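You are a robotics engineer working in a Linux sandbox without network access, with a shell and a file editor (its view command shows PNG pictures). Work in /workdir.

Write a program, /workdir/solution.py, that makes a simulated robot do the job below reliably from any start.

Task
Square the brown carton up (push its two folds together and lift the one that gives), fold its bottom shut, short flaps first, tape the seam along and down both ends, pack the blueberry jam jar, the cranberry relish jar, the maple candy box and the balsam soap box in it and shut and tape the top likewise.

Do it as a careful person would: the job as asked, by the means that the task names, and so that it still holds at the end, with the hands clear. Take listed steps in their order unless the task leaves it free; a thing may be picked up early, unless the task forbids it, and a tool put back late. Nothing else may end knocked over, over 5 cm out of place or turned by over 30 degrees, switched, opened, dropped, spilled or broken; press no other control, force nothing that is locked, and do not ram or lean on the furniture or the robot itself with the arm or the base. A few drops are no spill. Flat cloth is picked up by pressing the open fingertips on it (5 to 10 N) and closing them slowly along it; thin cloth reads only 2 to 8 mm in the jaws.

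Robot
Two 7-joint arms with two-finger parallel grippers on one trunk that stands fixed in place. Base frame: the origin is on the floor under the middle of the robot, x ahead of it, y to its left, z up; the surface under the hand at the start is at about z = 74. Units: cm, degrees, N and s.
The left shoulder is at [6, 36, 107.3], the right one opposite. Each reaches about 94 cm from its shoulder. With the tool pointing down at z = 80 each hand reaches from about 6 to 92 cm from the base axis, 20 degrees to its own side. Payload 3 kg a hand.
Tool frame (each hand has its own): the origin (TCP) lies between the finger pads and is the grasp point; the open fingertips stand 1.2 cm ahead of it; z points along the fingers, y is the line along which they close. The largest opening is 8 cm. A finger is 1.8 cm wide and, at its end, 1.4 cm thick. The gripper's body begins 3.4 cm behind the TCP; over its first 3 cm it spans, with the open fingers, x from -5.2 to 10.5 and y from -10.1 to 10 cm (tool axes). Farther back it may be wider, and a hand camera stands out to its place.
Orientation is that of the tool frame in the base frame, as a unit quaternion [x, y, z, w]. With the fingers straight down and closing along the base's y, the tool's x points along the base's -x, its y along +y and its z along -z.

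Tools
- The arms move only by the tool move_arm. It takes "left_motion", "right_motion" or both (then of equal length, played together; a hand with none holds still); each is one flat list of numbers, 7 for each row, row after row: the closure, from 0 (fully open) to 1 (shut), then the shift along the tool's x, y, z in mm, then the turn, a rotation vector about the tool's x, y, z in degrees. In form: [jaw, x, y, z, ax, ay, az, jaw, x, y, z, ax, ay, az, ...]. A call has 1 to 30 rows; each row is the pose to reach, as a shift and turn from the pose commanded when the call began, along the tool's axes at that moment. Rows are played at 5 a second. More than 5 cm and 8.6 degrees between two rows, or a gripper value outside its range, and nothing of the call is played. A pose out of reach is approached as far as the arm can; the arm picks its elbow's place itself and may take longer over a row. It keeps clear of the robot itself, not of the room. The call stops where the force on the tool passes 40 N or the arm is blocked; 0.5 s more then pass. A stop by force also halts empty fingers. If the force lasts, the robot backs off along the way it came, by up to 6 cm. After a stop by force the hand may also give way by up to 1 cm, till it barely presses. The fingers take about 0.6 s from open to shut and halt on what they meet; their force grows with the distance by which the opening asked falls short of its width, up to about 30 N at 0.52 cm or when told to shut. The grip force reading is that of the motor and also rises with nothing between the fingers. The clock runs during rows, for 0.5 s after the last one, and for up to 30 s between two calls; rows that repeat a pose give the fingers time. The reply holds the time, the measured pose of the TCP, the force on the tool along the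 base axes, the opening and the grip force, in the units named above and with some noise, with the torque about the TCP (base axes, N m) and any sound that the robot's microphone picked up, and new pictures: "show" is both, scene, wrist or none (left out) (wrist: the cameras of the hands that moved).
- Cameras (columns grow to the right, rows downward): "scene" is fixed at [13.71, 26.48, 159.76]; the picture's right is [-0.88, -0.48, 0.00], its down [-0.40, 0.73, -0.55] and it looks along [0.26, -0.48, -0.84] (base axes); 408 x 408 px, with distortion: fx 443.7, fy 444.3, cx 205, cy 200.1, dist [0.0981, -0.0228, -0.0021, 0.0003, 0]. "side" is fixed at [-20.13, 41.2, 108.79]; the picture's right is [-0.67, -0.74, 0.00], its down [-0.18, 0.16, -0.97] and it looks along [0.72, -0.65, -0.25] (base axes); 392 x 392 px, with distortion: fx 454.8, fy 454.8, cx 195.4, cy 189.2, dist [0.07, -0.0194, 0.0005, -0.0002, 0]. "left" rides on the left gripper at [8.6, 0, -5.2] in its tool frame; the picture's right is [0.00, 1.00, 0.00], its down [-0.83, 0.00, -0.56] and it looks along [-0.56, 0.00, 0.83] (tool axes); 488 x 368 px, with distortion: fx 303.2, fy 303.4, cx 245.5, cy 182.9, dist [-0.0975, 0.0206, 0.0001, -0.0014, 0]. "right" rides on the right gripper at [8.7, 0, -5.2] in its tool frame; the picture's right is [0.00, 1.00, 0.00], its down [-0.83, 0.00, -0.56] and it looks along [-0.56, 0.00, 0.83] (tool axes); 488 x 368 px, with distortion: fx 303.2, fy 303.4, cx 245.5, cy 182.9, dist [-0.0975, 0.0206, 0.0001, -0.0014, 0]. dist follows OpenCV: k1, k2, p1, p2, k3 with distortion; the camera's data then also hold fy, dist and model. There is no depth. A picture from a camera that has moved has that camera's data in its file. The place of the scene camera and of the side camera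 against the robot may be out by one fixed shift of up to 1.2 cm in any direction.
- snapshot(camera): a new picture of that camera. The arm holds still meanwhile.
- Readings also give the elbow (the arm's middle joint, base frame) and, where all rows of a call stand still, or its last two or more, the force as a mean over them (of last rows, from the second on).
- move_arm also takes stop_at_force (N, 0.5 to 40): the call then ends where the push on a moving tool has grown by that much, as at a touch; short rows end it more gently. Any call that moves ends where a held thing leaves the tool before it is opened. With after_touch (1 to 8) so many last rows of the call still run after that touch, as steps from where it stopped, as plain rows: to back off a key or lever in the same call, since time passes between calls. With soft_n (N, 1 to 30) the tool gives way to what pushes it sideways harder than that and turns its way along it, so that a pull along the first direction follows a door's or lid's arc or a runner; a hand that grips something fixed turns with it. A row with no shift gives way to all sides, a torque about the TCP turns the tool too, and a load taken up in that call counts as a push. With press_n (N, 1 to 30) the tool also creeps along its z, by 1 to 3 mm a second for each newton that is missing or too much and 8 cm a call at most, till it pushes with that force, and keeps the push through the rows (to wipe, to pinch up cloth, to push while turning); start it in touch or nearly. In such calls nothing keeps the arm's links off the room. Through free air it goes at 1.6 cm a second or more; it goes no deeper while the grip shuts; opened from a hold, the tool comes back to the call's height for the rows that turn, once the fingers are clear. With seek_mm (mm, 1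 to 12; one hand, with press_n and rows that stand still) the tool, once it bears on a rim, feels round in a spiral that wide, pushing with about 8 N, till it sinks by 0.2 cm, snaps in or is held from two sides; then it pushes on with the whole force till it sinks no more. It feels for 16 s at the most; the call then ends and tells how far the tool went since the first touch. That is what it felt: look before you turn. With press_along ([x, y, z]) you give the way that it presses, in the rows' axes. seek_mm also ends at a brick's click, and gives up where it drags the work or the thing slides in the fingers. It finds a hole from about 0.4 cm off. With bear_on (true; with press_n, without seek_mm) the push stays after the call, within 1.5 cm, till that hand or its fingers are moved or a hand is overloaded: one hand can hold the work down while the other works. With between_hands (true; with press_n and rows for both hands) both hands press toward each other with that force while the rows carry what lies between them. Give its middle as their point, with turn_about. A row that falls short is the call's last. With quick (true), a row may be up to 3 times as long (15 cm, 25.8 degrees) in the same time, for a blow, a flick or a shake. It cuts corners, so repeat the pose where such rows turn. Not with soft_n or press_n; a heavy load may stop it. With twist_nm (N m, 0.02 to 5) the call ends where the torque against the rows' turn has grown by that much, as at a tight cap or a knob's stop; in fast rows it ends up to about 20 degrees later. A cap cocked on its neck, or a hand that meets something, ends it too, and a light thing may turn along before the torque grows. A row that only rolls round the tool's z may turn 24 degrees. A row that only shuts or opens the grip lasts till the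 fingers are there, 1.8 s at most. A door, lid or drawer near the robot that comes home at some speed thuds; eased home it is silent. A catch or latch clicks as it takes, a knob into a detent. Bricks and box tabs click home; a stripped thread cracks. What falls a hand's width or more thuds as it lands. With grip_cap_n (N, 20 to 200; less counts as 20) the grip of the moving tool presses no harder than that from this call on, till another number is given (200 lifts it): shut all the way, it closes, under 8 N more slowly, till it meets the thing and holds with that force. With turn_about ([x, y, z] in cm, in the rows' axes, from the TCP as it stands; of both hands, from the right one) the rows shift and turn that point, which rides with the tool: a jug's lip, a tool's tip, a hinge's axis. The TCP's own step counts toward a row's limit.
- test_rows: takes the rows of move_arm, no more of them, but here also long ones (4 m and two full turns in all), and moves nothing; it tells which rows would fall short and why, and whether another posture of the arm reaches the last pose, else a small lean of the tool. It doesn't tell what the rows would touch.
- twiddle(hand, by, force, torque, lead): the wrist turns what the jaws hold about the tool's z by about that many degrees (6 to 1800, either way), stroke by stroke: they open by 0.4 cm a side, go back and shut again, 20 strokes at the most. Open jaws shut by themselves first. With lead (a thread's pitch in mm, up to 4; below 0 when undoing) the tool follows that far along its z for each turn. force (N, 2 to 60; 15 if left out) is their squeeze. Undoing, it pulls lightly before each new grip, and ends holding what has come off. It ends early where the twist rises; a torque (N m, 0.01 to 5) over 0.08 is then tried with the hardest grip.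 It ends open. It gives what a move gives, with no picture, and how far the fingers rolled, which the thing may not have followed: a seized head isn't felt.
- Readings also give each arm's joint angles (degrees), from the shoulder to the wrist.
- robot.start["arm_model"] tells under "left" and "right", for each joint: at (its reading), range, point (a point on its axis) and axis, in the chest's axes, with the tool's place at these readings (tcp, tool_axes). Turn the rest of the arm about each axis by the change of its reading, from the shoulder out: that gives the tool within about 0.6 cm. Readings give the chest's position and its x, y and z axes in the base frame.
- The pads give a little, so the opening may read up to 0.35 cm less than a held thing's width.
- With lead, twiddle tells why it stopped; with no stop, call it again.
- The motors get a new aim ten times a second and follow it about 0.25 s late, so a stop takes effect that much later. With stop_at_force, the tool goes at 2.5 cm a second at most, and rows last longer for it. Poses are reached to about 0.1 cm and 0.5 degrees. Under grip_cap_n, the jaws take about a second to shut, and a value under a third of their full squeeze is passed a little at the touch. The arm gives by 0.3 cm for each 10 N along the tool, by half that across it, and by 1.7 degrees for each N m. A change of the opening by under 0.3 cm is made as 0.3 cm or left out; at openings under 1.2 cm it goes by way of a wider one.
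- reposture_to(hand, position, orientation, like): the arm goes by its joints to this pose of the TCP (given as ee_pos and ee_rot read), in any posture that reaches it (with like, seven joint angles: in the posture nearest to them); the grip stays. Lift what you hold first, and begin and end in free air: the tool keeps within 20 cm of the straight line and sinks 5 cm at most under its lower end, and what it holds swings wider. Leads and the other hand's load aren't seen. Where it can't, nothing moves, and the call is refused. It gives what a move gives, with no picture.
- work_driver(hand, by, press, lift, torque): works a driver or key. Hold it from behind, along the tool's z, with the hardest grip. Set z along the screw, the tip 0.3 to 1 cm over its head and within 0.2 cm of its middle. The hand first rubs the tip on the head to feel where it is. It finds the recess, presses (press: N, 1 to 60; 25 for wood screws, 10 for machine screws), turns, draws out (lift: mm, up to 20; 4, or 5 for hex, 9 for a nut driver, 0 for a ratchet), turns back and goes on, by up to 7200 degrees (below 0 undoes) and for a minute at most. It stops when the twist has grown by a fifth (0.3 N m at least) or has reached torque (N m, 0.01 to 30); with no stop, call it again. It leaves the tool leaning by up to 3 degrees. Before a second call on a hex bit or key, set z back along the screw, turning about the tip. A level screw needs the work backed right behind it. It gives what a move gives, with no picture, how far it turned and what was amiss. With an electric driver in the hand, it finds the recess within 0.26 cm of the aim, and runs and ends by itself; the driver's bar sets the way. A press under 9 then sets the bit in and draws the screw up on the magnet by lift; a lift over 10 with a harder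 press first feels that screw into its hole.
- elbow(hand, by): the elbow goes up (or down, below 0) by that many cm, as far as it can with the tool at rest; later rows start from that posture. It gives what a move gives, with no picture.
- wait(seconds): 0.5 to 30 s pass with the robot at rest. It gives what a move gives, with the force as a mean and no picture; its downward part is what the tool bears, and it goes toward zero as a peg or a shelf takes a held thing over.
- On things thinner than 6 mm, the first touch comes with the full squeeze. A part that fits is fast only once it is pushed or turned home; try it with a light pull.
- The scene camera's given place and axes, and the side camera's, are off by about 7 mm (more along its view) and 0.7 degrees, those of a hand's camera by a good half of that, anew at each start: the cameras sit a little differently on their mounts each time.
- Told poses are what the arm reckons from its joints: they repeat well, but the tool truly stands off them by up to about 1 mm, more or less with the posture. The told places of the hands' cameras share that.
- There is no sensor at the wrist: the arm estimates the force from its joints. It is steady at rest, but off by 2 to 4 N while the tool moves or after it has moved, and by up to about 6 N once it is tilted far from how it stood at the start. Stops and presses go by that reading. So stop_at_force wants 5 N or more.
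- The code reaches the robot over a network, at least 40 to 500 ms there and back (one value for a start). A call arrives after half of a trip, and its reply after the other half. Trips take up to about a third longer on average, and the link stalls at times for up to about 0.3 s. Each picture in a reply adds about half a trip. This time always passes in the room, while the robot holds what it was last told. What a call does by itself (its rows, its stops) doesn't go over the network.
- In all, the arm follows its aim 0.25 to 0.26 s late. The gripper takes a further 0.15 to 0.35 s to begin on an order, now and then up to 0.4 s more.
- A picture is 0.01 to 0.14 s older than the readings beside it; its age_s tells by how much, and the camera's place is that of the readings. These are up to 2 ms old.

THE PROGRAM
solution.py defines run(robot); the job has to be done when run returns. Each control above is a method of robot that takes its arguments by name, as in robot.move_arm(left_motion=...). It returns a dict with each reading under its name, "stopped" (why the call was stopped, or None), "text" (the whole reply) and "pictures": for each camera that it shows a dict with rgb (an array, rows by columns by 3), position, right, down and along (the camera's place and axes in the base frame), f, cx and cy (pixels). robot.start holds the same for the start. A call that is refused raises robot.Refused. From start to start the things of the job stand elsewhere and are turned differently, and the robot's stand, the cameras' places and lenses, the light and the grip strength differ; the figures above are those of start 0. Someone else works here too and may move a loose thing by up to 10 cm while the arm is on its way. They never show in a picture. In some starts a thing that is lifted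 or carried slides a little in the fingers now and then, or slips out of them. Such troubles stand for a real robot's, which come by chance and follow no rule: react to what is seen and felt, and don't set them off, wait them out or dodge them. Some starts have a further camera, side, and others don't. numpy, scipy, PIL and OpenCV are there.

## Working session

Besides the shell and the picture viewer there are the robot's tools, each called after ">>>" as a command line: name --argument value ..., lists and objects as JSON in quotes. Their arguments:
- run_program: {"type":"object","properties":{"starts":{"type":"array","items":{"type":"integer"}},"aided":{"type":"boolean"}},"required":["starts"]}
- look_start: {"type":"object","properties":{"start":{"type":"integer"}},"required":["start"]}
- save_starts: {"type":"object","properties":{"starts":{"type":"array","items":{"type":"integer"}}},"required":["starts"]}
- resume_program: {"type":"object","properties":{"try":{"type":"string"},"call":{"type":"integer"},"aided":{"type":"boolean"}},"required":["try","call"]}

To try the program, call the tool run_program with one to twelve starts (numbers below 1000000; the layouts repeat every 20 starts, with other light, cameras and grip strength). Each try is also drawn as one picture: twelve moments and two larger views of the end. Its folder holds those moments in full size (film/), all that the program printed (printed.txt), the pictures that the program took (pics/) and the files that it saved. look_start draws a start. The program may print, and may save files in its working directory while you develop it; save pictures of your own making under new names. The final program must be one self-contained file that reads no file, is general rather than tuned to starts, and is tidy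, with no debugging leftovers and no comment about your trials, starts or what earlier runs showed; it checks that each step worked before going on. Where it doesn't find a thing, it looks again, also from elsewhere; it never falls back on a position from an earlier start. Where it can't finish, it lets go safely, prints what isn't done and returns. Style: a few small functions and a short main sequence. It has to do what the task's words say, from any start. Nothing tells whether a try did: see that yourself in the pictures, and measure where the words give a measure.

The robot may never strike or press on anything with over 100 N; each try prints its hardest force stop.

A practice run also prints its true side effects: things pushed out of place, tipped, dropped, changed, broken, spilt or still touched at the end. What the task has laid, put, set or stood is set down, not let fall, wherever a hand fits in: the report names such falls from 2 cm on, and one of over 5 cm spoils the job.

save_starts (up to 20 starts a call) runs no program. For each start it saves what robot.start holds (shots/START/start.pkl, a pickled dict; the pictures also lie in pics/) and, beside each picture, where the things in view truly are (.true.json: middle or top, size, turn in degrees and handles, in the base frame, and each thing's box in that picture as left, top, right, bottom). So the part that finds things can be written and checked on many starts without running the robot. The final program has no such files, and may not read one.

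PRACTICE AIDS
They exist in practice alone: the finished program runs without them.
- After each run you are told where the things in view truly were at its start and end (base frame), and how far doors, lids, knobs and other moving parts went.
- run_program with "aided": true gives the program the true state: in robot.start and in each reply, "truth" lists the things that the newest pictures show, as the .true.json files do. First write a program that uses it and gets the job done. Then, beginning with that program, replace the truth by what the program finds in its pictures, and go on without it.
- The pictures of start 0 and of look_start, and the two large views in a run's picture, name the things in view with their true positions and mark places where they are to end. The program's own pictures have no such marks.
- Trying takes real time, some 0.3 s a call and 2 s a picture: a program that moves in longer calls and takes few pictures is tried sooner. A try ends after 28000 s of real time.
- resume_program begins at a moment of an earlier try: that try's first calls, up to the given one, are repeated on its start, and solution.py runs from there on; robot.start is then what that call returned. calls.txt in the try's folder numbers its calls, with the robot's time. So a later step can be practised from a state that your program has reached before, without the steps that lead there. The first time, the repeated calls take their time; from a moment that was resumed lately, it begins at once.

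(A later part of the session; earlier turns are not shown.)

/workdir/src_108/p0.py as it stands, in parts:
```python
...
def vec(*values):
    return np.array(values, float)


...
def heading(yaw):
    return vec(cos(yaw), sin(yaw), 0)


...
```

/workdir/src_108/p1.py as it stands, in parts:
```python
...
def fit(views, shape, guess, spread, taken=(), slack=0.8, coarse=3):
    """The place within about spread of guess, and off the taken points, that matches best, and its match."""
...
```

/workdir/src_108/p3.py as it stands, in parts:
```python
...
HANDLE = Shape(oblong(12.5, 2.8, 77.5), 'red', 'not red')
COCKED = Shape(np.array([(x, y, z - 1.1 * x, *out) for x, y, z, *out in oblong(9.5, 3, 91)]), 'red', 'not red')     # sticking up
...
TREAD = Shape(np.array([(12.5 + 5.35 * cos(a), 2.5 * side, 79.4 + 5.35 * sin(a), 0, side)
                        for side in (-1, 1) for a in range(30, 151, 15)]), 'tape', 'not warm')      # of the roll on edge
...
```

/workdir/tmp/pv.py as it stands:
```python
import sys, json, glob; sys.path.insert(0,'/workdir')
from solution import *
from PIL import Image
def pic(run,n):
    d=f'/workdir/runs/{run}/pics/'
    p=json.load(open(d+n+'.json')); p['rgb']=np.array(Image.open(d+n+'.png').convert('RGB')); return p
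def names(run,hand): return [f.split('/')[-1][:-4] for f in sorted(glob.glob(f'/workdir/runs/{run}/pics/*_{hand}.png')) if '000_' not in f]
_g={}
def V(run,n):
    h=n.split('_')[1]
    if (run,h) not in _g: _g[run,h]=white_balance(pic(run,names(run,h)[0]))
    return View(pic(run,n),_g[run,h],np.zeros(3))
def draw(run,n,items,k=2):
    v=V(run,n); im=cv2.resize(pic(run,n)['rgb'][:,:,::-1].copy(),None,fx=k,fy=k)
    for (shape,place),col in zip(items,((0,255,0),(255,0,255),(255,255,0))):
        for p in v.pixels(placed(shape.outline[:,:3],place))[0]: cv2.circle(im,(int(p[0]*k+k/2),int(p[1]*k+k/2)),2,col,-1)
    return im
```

```bash
cd /workdir; cat src/dev.py; wc -c src/t22.py src/t20.py; cut -c1-200 src/t22.py | head -60; cat src/p2.py
```

```text
# ---- dev hooks
import pickle, base64, zlib, traceback
np.set_printoptions(precision=2, suppress=True, linewidth=200)
VERBOSE = False; SC = []; REL = [None, None]; TRUTH = {}; CALLS = [0]; RIG = []; LOG = open('log.txt', 'w')
def log(*a): print(*a, file=LOG, flush=True)
class Spy:
    def __init__(s, r): s.r = r; s.start = r.start; s.Refused = r.Refused; s.note(r.start)
    def note(s, x):
        for t in x.get('truth') or []: TRUTH[t['name']] = t
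    def __getattr__(s, n):
        def f(**kw):
            x = getattr(s.r, n)(**kw); CALLS[0] += 1; s.note(x)
            ex = [l for l in x['text'].split('\n') if not l.startswith(('time','left_','right_','chest','left joints','right joints','pictures','stops so far','stopped in'))] if n != 'snapshot' else []
            if x.get('stopped'): ex.append(x['stopped'].split(';')[0])
            if ex: log(f'  !{CALLS[0]} {n} in', [q.name for q in traceback.extract_stack()[:-1] if q.name not in ('g', 'f', 'play', 'attempt', 'move', 'go', 'both', 'again')][-2:], ' / '.join(ex).replace('approached as far as the arm can', '')[:230])
            for h in HANDS if n == 'move_arm' else ():
                if h + '_motion' in kw:
                    q = np.array(x[h + '_joint angles']); lo, hi = np.array(s.start['arm_model'][h]['range']).T; m = np.minimum(q - lo, hi - q)
                    if m.min() < 4: log(f'      lim {CALLS[0]}', h, f'j{m.argmin() + 1}={q[m.argmin()]:.0f}', [f.name for f in traceback.extract_stack()[:-1] if f.name not in ('g', 'f', 'play', 'attempt', 'move', 'go', 'both', 'again', 'carry', 'follow')][-1])
            if SC and SC[0].held and n != 'snapshot':
                name = SC[0].held; h = THINGS[name].hand; t = truth_of(name)
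                if t:
                    R = Rotation.from_quat(x[h + '_ee_rot']).as_matrix(); rel = R.T @ (vec(*t[0]) - x[h + '_ee_pos'])
                    if VERBOSE or REL[0] != name or norm(rel - REL[1]) > 0.3:
                        log(f"    ~{CALLS[0]} t={x['time']:.1f} {name[:9]} rel {rel} z {x[h + '_ee_pos'][2]:.0f} tilt {t[2]} o {x[h + '_opening']} g {x[h + '_gripper_force']} F {vec(*x[h + '_contact_force'])} T {R.T @ x[h + '_wrist_torque']}"); REL[:] = name, rel
            return x
        return f
def say(tag=''):
    g = RIG[0]; l = g.state
    log(f"#{CALLS[0]} {tag} t={l['time']:.0f}", *[f"| {h[0]} {g.measured(h,0).p.round(1)} F{g.force(h).round(0)} o{l[h+'_opening']:.1f} {[round(v) for v in l[h+'_joint angles']]}" for h in HANDS])
def carton():
    o = [''.join(w[:2] for w in n.replace('brown carton ', '').replace(' flap', '').split()) + f"={t['now']:.0f}" for n, t in TRUTH.items() if 'now' in t and abs(t['now']) > 2.5 and n not in ('brown carton left wall', 'brown carton right wall')]
    t = TRUTH.get('brown carton'); i = TRUTH.get('brown carton inside')
    return ' '.join(sorted(o)) + f" tilt {t and t['tilt']} {i and (i['top'], i['yaw'])}"
def spy(name, after):
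    f = globals()[name]
    def g(*a, **k):
        r = f(*a, **k); after(r, *a); return r
    globals()[name] = g
def truth_of(name):
    t = TRUTH.get('red tape gun' if name == GUN else name); return t and (t['centre'], t['yaw'], t.get('tilt'))
_fit = fit; LAST = [0]
def fit(*a, **k):
    r = _fit(*a, **k); LAST[0] = r[1]; return r
def peek(rig):
    if TRUTH: rig.robot.snapshot(camera='scene')
    return carton()
def DEV(tag, *a): log('   ', tag, *a)
spy('take', lambda r, rig, sc, n, *a: log(f'#{CALLS[0]} took', n, sc.places[n][:3], truth_of(n), 'o', rig.opening(THINGS[n].hand)))
spy('locate', lambda r, *a: log(f'#{CALLS[0]} locate', r, round(float(LAST[0]), 2), carton()))
spy('view_sheet', lambda r, rig, sc: log(f'#{CALLS[0]} sheet', Frame(sc.carton, 0).at(-7.5, 0)[:2], sc.carton[2].round(1), round(float(LAST[0]), 2), truth_of('brown carton')))
spy('fold_short', lambda r, rig, *a: log(f'#{CALLS[0]} short', r, peek(rig)))
spy('raise_short', lambda r, rig, *a: log(f'#{CALLS[0]} raised', peek(rig)))
spy('hold_down', lambda r, rig, *a: log(f'#{CALLS[0]} hold', rig.force('left')))
spy('fold_long', lambda r, rig, *a: log(f'#{CALLS[0]} long', r, rig.force('left')))
spy('put_in', lambda r, rig, sc, n: (peek(rig), log(f'#{CALLS[0]} packed', n, truth_of(n))))
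_wait = Rig.wait
def wait(rig, seconds):
    _wait(rig, seconds)
    if seconds > 15: log(f'#{CALLS[0]} dwell', ' '.join(w for w in peek(rig).split() if w[:2] in ('le', 'ri')), rig.force('left'), rig.force('right'))
Rig.wait = wait
def keep(tag, scene):
    rig = RIG[0]; log(f"#{CALLS[0]} KEEP {tag} t={rig.state['time']:.0f}")
    d = dict(calls=CALLS[0], aim={h: tuple(a) for h, a in rig.aim.items()}, gains=rig.gains, offset=rig.offset, scene=dict(vars(scene), grasp=None), step=tag)
    open(f'keep_{tag}.txt', 'w').write(base64.b64encode(zlib.compress(pickle.dumps(d))).decode())
BLOB = None
def run(robot):
    rig, scene, first = Rig(Spy(robot)), Scene(), 0; RIG.append(rig); SC.append(scene)
    if BLOB:
        d = pickle.loads(zlib.decompress(base64.b64decode(BLOB))); CALLS[0] = d['calls']; first = d['step'] + 1
        rig.aim = {h: Pose(*a) for h, a in d['aim'].items()}; rig.gains = d['gains']; rig.offset = d['offset']; scene.__dict__.update(d['scene'])
    if first == 7: find_box(rig, scene, UPRIGHT, SPREAD, good=0.3)
    for number, step in list(enumerate(STEPS.values()))[first:]:
        try:
            step(rig, scene); keep(number, scene)
            if number == 0: log('edge', scene.edge, 'work', scene.work, rig.offset)
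        except Trouble as why:
            log('STOP', why, [f'{q.name}:{q.lineno}' for q in traceback.extract_tb(why.__traceback__)]); say('END'); print('STOP', number, str(why)[:150])
            let_go(rig, scene); return
    print('DONE')
spy('find_handle', lambda r, rig: log(f'#{CALLS[0]} handle', r, round(float(LAST[0]), 2), truth_of(GUN)))
spy('lay_from_hanging', lambda r, rig, *a: log(f'#{CALLS[0]} laid', rig.opening('right'), rig.force('right')))
spy('draw_clear', lambda r, rig, *a: log(f'#{CALLS[0]} drawn', r))
spy('calibrate_depth', lambda r, rig, *a: log('depth', rig.offset))
spy('shove', lambda r, rig, *a: log(f'#{CALLS[0]} shoved', r.place))
 790 src/t22.py
1581 src/t20.py
2371 total

def run(robot):
    rig, scene = Rig(Spy(robot)), Scene(); RIG.append(rig); SC.append(scene)
    d = pickle.loads(zlib.decompress(base64.b64decode(BLOB))); CALLS[0] = 132
    rig.gains = d['gains']; rig.offset = d['offset']; scene.__dict__.update(d['scene'])
    rig.aim['right'] = rig.aim['right']._replace(jaw=0.4)
    scene.carton = vec(43.02, -24.87, -104.05, 0); scene.gun_home = scene.places[GUN]
    try:
        right_gun(rig, scene); rig.rest('right'); print('righted', CALLS[0])
        print(again(lay_tape, rig, scene, BOTTOM_UP)); again(return_gun, rig, scene, work_zone(scene.carton)); rig.rest(*HANDS)
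        print(taped(rig, find_box(rig, scene, BOTTOM_UP)))
    except Trouble as why:
        print('STOP', str(why)[:100]); log(traceback.format_exc()[-300:]); say('END')

# ---------------------------------------------------------------- the arms

# A pose of a tool; what is left out stays as it is.
Pose = namedtuple('Pose', 'p R jaw', defaults=(None, None, None))
CAMERA = vec(8.65, 0, -5.2)         # a wrist camera's place in its tool's frame
ASIDE = {'left': vec(46, 22, 110), 'right': vec(46, -56, 110)}
ELBOW_UP = {'left': (20, 15, 10, 115, 0, 65, 0), 'right': (-20, -15, -10, 115, 0, 65, 0)}


def raised(pose, by):
    return pose._replace(p=pose.p + Z * by)


def blend(a, b, share):
    """The pose at that share of the way from a to b."""
    spin = Rotation.from_rotvec(np.radians(rotvec(a.R.T @ b.R)) * share).as_matrix()
    return Pose(a.p + (b.p - a.p) * share, a.R @ spin, a.jaw + (b.jaw - a.jaw) * share)


def azimuth(hand, point):
    """The direction from the hand's shoulder to a point."""
    return np.degrees(np.arctan2(point[1] + 36 * SIDE[hand], point[0] - 6))


def reach(hand, points):
    """The level distances from the hand's shoulder to points."""
    return np.hypot(points[..., 0] - 6, points[..., 1] + 36 * SIDE[hand])


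def camera_at(eye, yaw=180, pitch=34):
    """The pose that puts the wrist camera at eye; with this pitch it looks straight down."""
    R = pitched(yaw, pitch)
    return Pose(eye - R @ CAMERA, R, 0)


def from_above(rig, eye):
    return rig.look('right', eye, azimuth('right', eye) + 150)


class Rig:
    """Moves the two tools through poses in the base frame and takes pictures with them."""

    def __init__(self, robot):
        self.robot, self.state = robot, robot.start
        self.aim = {h: self.measured(h, 0) for h in HANDS}
        self.gains, self.offset = {}, {h: np.zeros(3) for h in HANDS}
        self.seen, self.heard = None, ''

    def measured(self, hand, jaw):
        return Pose(vec(*self.state[hand + '_ee_pos']), Rotation.from_quat(self.state[hand + '_ee_rot']).as_matrix(), jaw)

    def force(self, hand):
        return vec(*self.state[hand + '_contact_force'])

    def opening(self, hand):
        return self.state[hand + '_opening']

    def rows(self, ways, step, swing):
        """Cuts the hands' ways into rows of at most step cm and swing degrees, in time with each other."""
        rows = {h: [self.aim[h]] for h in ways}
        for goals in zip_longest(*ways.values(), fillvalue=Pose()):
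            legs = {h: (rows[h][-1], Pose(*(a if b is None else b for a, b in zip(rows[h][-1], goal))))
                    for h, goal in zip(ways, goals)}
            count = 1 + int(max(max(norm(b.p - a.p) / step, norm(rotvec(a.R.T @ b.R)) / swing) for a, b in legs.values()))
            for h, (a, b) in legs.items():
                rows[h] += [blend(a, b, k / count) for k in range(1, count + 1)]
        return {h: r[1:] for h, r in rows.items()}

    def play(self, rows, options):
        """Plays up to 30 rows. Returns why they were not carried out in full, or None."""
        motions = {}
        for h, poses in rows.items():
            p, R, _ = self.aim[h]
            motions[h + '_motion'] = [float(v) for q in poses for v in (q.jaw, *(R.T @ (q.p - p) * 10), *rotvec(R.T @ q.R))]
        try:
            self.state = self.robot.move_arm(**motions, **options)
        except self.robot.Refused as why:
            return f'a move was refused: {why}'
        self.aim.update({h: poses[-1] for h, poses in rows.items()})
        lines = self.state['text'].split('\n')
        self.heard += ''.join(line for line in lines if line.startswith('heard'))
        problem = self.state['stopped']
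        for h in HANDS:
            now = self.measured(h, self.aim[h].jaw)
            short = [line for line in lines if line.startswith(h + ' hand out of reach')]
            if short and (norm(now.p - self.aim[h].p) > 1 or norm(rotvec(now.R.T @ self.aim[h].R)) > 5):
                problem = problem or short[0]
            if short or (self.state['stopped'] and (h in rows or 'measured' in self.state['stopped'])):
                self.aim[h] = now
        return problem

    def attempt(self, ways, step=3.5, swing=8, **options):
        """Moves the hands along their ways. Returns why they did not get to the end, or None."""
        rows = self.rows(ways, step, swing)
        for first in range(0, len(rows[next(iter(ways))]), 30):
            problem = self.play({h: r[first:first + 30] for h, r in rows.items()}, options)
            if problem:
                return problem

    def move(self, ways, **options):
        problem = self.attempt(ways, **options)
        if problem:
            raise Trouble(problem)

    def go(self, hand, *way, **options):
        self.move({hand: way}, **options)

    def both(self, way, **options):
        """Moves both hands, each along way(hand)."""
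        self.move({h: way(h) for h in HANDS}, **options)

    def here(self, hand, shift):
        return Pose(self.aim[hand].p + shift)

    def jaws(self, hands, jaw, force=200):
        for h in hands:
            self.aim[h] = self.aim[h]._replace(jaw=jaw)
        self.move({h: [Pose()] * 6 for h in hands}, grip_cap_n=force)

    def wait(self, seconds):
        self.state = self.robot.wait(seconds=seconds)

    def swing(self, hand, pose, like=None):
        """Takes a hand through free air to a pose, by its joints and into a good posture; from higher up if need be."""
        for _ in range(4):
            with suppress(self.robot.Refused):
                self.state = self.robot.reposture_to(hand=hand, position=pose.p.tolist(), like=list(like or ELBOW_UP[hand]),
                                                     orientation=Rotation.from_matrix(pose.R).as_quat().tolist())
                break
            self.attempt({hand: [self.here(hand, vec(1, 0, 5))]})
        else:
            raise Trouble(f'the {hand} arm finds no way')
        self.aim[hand] = self.measured(hand, self.aim[hand].jaw)
        if self.state['stopped']:
            raise Trouble(self.state['stopped'])

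    def resting(self, hand):
        return norm(self.aim[hand].p - ASIDE[hand]) < 0.5

    def rest(self, *hands):
        """Lifts hands over all things and puts them aside."""
        hands = [h for h in hands if not self.resting(h)]
        lifts = {h: [Pose(at_height(self.aim[h].p, max(self.aim[h].p[2], 107)))] for h in hands}
        problem = lifts and self.attempt(lifts, step=4.5)
        if problem and min(self.aim[h].p[2] for h in hands) < (103 if self.state['stopped'] else 93):
            raise Trouble(problem)
        for h in hands:
            self.swing(h, Pose(ASIDE[h], pitched(180)))

    def view(self, hand):
        picture = self.robot.snapshot(camera=hand)['pictures'][hand]
        if hand not in self.gains:
            self.gains[hand] = white_balance(picture)
        self.seen = View(picture, self.gains[hand], self.offset[hand])
        return self.seen

    def look(self, hand, eye, yaw=180, pitch=34):
        """A picture from eye, or from as near to it as the arm gets."""
        self.attempt({hand: [camera_at(eye, yaw, pitch)]}, step=4.5)
        return self.view(hand)
```

```bash
cd /workdir; cat src/p0.py src/p1.py
```

```text
"""Sets a flat carton up, tapes its bottom, packs four goods in it and tapes its top.

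Units are cm, degrees and N, in the robot's base frame.
"""
from collections import namedtuple
from contextlib import suppress
from itertools import zip_longest

import cv2
import numpy as np
from scipy import ndimage
from scipy.spatial.transform import Rotation

X, Y, Z = np.eye(3)
HANDS = ('left', 'right')
SIDE = {'left': -1, 'right': 1}     # the end of the carton that each hand works at
TABLE = 74.0


class Trouble(Exception):
    """A step did not work."""


class Slip(Trouble):
    """What was carried has slid in the fingers, or has left them and fallen."""

    def __init__(self, name, fallen):
        super().__init__(f'the {name} slipped')
        self.name, self.fallen = name, fallen


# ---------------------------------------------------------------- geometry

def vec(*values):
    return np.array(values, float)


def sin(angle):
    return np.sin(np.radians(angle))


def cos(angle):
    return np.cos(np.radians(angle))


def wrap(angle, period=360):
    return (angle + period / 2) % period - period / 2


def norm(v):
    return float(np.linalg.norm(v))


def heading(yaw):
    return vec(cos(yaw), sin(yaw), 0)


def at_height(point, z):
    return vec(point[0], point[1], z)


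def turn(axis, angle):
    return Rotation.from_rotvec(axis / norm(axis) * np.radians(angle)).as_matrix()


def rotvec(R):
    return np.degrees(Rotation.from_matrix(R).as_rotvec())


def tool_axes(z, x):
    """The orientation with the fingers along z and the camera's side toward x."""
    z = z / norm(z)
    y = np.cross(z, x)
    y /= norm(y)
    return np.column_stack([np.cross(y, z), y, z])


def pitched(yaw, pitch=0):
    """Fingers down, the camera's side toward yaw and raised by pitch."""
    return tool_axes(heading(yaw) * sin(pitch) - Z * cos(pitch), heading(yaw))


class Frame:
    """A carton's frame: s runs along it from its left end to its right, v across it away from the robot."""

    def __init__(self, place, z):
        self.place, self.z = place, z
        self.u, self.t = heading(place[2]), heading(place[2] + 90)

    def at(self, s, v, z=0):
        return at_height(self.place, self.z + z) + self.u * s + self.t * v


# ---------------------------------------------------------------- vision

class View:
    """A picture with its camera and its colour masks."""

    def __init__(self, picture, gains, offset):
        self.axes = np.column_stack([picture[k] for k in ('right', 'down', 'along')])
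        self.eye = vec(*picture['position']) + self.axes @ offset
        self.focal = vec(picture['f'], picture['fy'])
        self.middle = vec(picture['cx'], picture['cy'])
        self.dist = vec(*picture['dist'])
        rgb = cv2.GaussianBlur((picture['rgb'] * gains / 255).astype(np.float32), (0, 0), 0.8)
        hue, sat, light = cv2.split(cv2.cvtColor(rgb, cv2.COLOR_RGB2HSV))
        hue, self.sat, self.light = (hue + 60) % 360 - 60, sat, light
        self.tint = rgb / (rgb.sum(-1, keepdims=True) + 0.01)
        masks = {'warm': (hue > 11) & (hue < 80) & (sat > 0.05),
                 'red': (hue > -35) & (hue < 14) & (sat > np.where(light > 0.9, 0.13, 0.22)) & (sat * light > 0.04),
                 'green': (hue > 65) & (hue < 182) & (sat > 0.1)}
        masks['gold'] = masks['warm'] | (rgb[..., :2].min(-1) > 0.85)       # glare bleaches it
        masks['tape'] = masks['warm'] & (sat > 0.3)
        masks = {k: cv2.morphologyEx(m.astype(np.float32), cv2.MORPH_CLOSE, np.ones((5, 5)))
                 for k, m in masks.items()}
        masks['table'] = ((hue > 178) & (hue < 280) & (sat > 0.06) & (light > 0.12)).astype(np.float32)
        masks.update({'not ' + k: 1 - m for k, m in masks.items()})
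        rows, columns = np.indices(hue.shape)
        fingers = (rows - self.middle[1] > 0.2 * self.focal[1]) & (abs(columns - self.middle[0]) > 0.3 * self.focal[0])
        masks['bare'] = masks['table'] * ~fingers
        self.masks = {k: cv2.GaussianBlur(m, (0, 0), 1.5) for k, m in masks.items()}

    def pixels(self, points):
        local = (points - self.eye) @ self.axes
        flat = np.clip(local[..., :2] / np.maximum(local[..., 2:], 1e-3), -1.5, 1.5)
        x, y = flat[..., 0], flat[..., 1]
        k1, k2, p1, p2, k3 = self.dist
        r = x * x + y * y
        gain = 1 + r * (k1 + r * (k2 + r * k3))
        bent = np.stack([x * gain + 2 * p1 * x * y + p2 * (r + 2 * x * x),
                         y * gain + 2 * p2 * x * y + p1 * (r + 2 * y * y)], -1)
        return (bent * self.focal + self.middle).astype(np.float32)

    def sample(self, image, points):
        """The image's values at a table of points in space; 0 outside the picture."""
        return cv2.remap(image, self.pixels(points), None, cv2.INTER_LINEAR)


def white_balance(picture):
    """Colour gains that take most of a camera's cast out, judged by the blue table top."""
    rgb = cv2.blur(picture['rgb'], (5, 5)).reshape(-1, 3) + 1.0
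    rgb = rgb[rgb.max(1) > 60]
    blue = rgb[:, 2] / rgb[:, 0]
    table = np.median(rgb[blue > np.quantile(blue, 0.7)], 0)
    return (vec(0.8, 1, 1.22) * table[1] / table) ** 0.6


# An outline has rows of x, y, z and the outward normal's x, y, in the thing's own frame.
Shape = namedtuple('Shape', 'outline colour around')


def disc(radius, z, x=0, y=0):
    return np.array([(x + radius * cos(a), y + radius * sin(a), z, cos(a), sin(a)) for a in range(0, 360, 15)])


def oblong(length, width, z, x=0, y=0):
    ends = [(x + s * length / 2, y + k * width, z, s, 0) for s in (-1, 1) for k in np.linspace(-0.4, 0.4, 7)]
    sides = [(x + k * length, y + s * width / 2, z, 0, s) for s in (-1, 1) for k in np.linspace(-0.44, 0.44, 9)]
    return np.array(ends + sides)


def placed(points, places):
    """Points of a thing in the base frame, for each place (x, y, yaw, shear)."""
    x, y, yaw, shear = np.atleast_2d(places).T[:, :, None]
    u = np.stack([cos(yaw), sin(yaw), 0 * yaw], -1)
    v = np.stack([-sin(yaw + shear), cos(yaw + shear), 0 * yaw], -1)
    return np.stack([x, y, 0 * x], -1) + u * points[:, :1] + v * points[:, 1:2] + Z * points[:, 2:3]


def match(views, shape, places, margin=0.5):
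    """For each place, the share of the outline that has the thing's colour inside and its surroundings' outside."""
    points, step = shape.outline[:, :3], np.c_[shape.outline[:, 3:], np.zeros(len(shape.outline))] * margin
    inside, outside = placed(points - step, places), placed(points + step, places)
    seen = [v.sample(v.masks[shape.colour], inside) * v.sample(v.masks[shape.around], outside) for v in views]
    return np.max(seen, 0).mean(1)


def fit(views, shape, guess, spread, taken=(), slack=0.8, coarse=3):
    """The place within about spread of guess, and off the taken points, that matches best, and its match."""
    random = np.random.default_rng(0)
    size = np.abs(shape.outline[:, :2]).max()
    places = guess + random.uniform(-1, 1, (12000, 4)) * spread
    for margin in np.geomspace(min(size / 2, coarse), slack / 2, 10):
        score = match(views, shape, places, margin)
        for point in taken:
            score[np.hypot(*(places[:, :2] - point[:2]).T) < 4.5] = 0
        best = places[np.argsort(-score)[:40]]
        scatter = np.minimum(spread, vec(1, 1, 60 / size, 60 / size) * margin)
        places = best.repeat(25, 0) + random.normal(size=(1000, 4)) * scatter * random.random((1000, 1)) ** 2
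    return best[0], match(views, shape, best[0], slack)[0]
```

View /workdir/runs/108_start723/film.png

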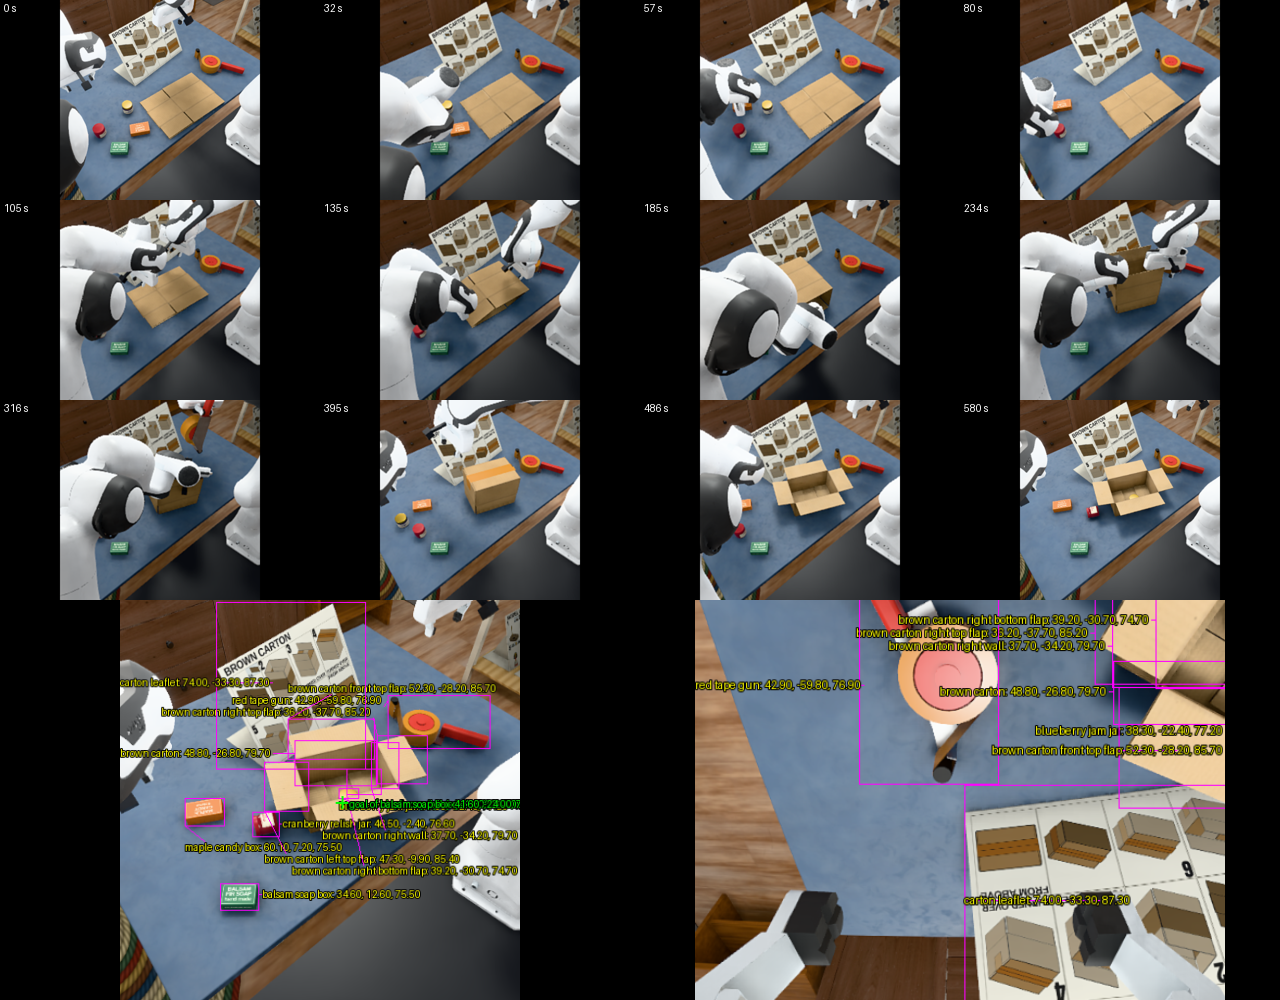

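```bash
cd /workdir/tmp; cat > m2.py <<'E'
from pv import *
r=sys.argv[1]; N=names(r,sys.argv[2])[-int(sys.argv[3]):]
for n in N: print(n, np.round(pic(r,n)['position'],1))
ims=[cv2.putText(pic(r,n)['rgb'].copy(),n,(5,20),0,.7,(255,255,0),2) for n in N]
ims+=[ims[0]*0]*(-len(ims)%3)
Image.fromarray(np.vstack([np.hstack(ims[i:i+3]) for i in range(0,len(ims),3)])).save('a.png')
E
python3 m2.py 108_start723 left 9
```

```text
281_left [50.9 20.7 93.4]
296_left [ 47.1  15.2 105. ]
298_left [ 50.7   7.5 105. ]
300_left [ 55.4   1.2 104.9]
302_left [ 46.   19.9 118.1]
304_left [ 46.8   0.  104.9]
306_left [ 38.3  -0.7 105. ]
308_left [ 46.   20.  118.1]
311_left [ 47.2   0.3 105. ]
```

View /workdir/tmp/a.png

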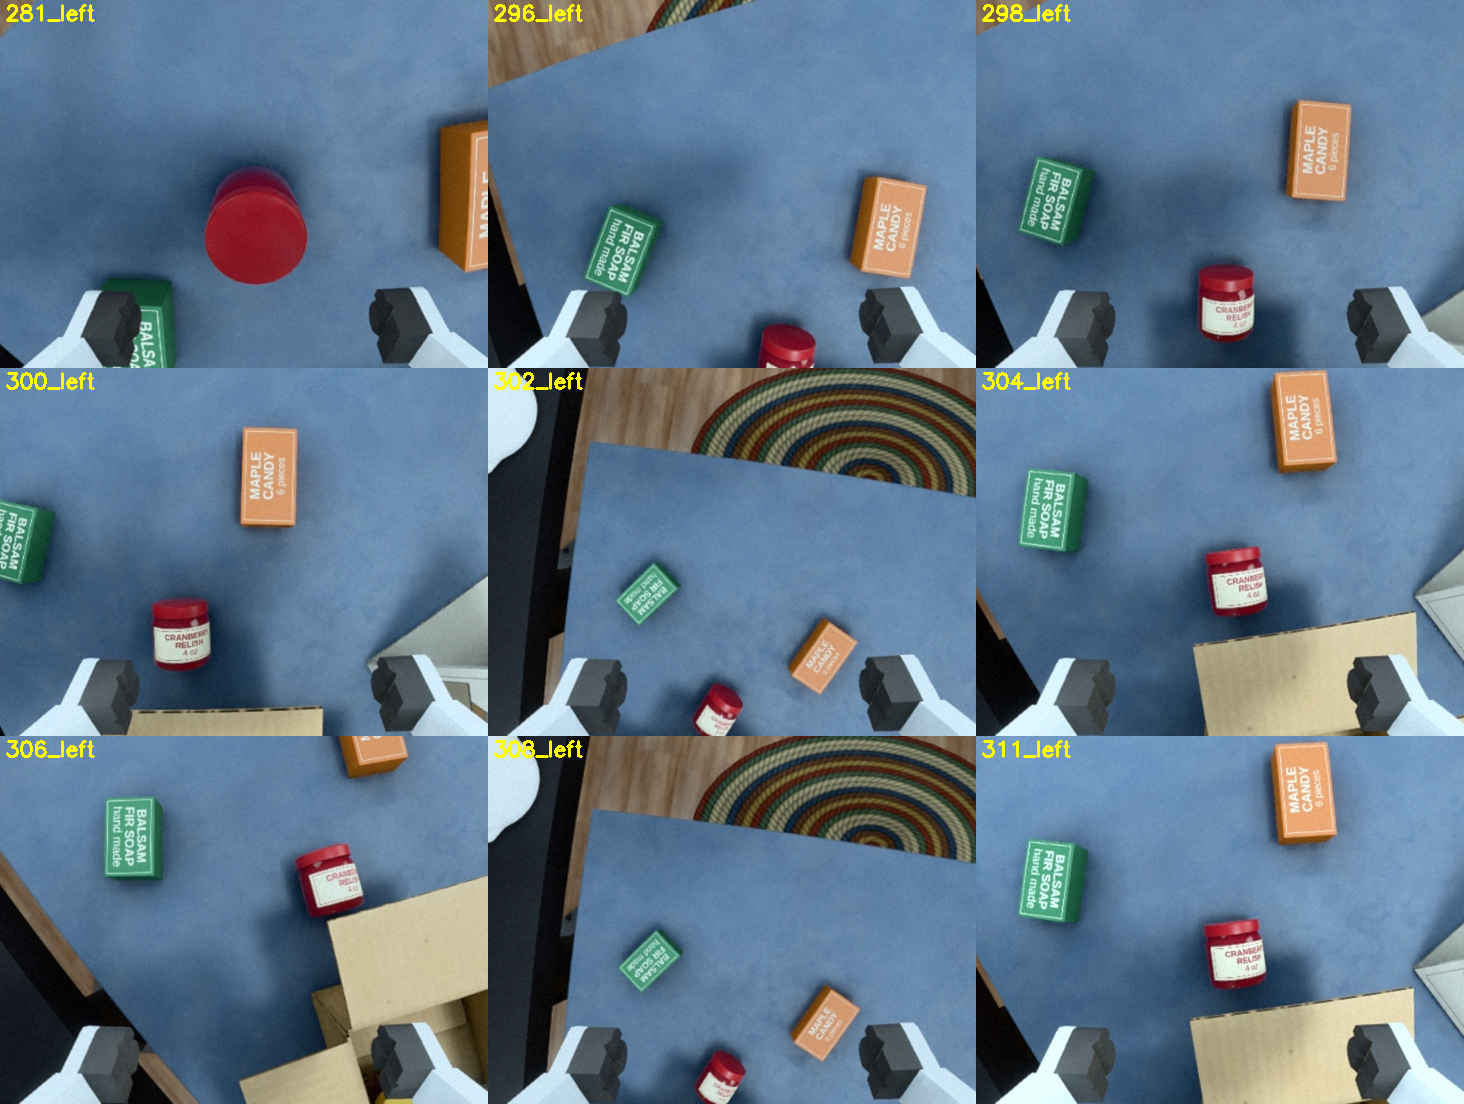

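```bash
cd /workdir/tmp; cat > m3.py <<'E'
from pv import *
np.set_printoptions(precision=2,suppress=True)
r='108_start722'; ims=[]
for n in ('246','260','275','290'):
    v=V(r,n+'_right'); g=vec(*v.eye[:2],0,0)
    ph,sh=fit([v],HANDLE,g,vec(6,6,90,0),slack=1.7,coarse=1.3)
    p,s=fit([v],COCKED,g,vec(7,7,180,0),slack=1.7,coarse=1.3)
    q=p-np.r_[heading(p[2]),0]*6.2
    t,st=fit([v],TREAD,q,vec(1.5,1.5,8,0),slack=1.4,coarse=1.3)
    print(n,round(sh,2),p,round(s,2),t,round(st,2))
    ims.append(draw(r,n+'_right',[(COCKED,p),(TREAD,q),(TREAD,t)])[100:600,100:800])
cv2.imwrite('a.png',np.vstack([np.hstack(ims[:2]),np.hstack(ims[2:])]))
E
python3 m3.py
```

```text
246 0.71 [ 35.92 -41.65 -55.84   0.  ] 1.0 [ 30.93 -36.02 -47.81   0.  ] 0.49
260 0.71 [ 42.28 -38.49 -63.67   0.  ] 1.0 [ 37.14 -33.15 -52.35   0.  ] 0.57
275 0.71 [ 54.88 -31.34 -64.78   0.  ] 0.97 [ 52.29 -25.81 -61.03   0.  ] 0.54
290 0.78 [  69.42  -27.28 -101.72    0.  ] 0.97 [  71.7   -25.46 -102.34    0.  ] 0.45
```

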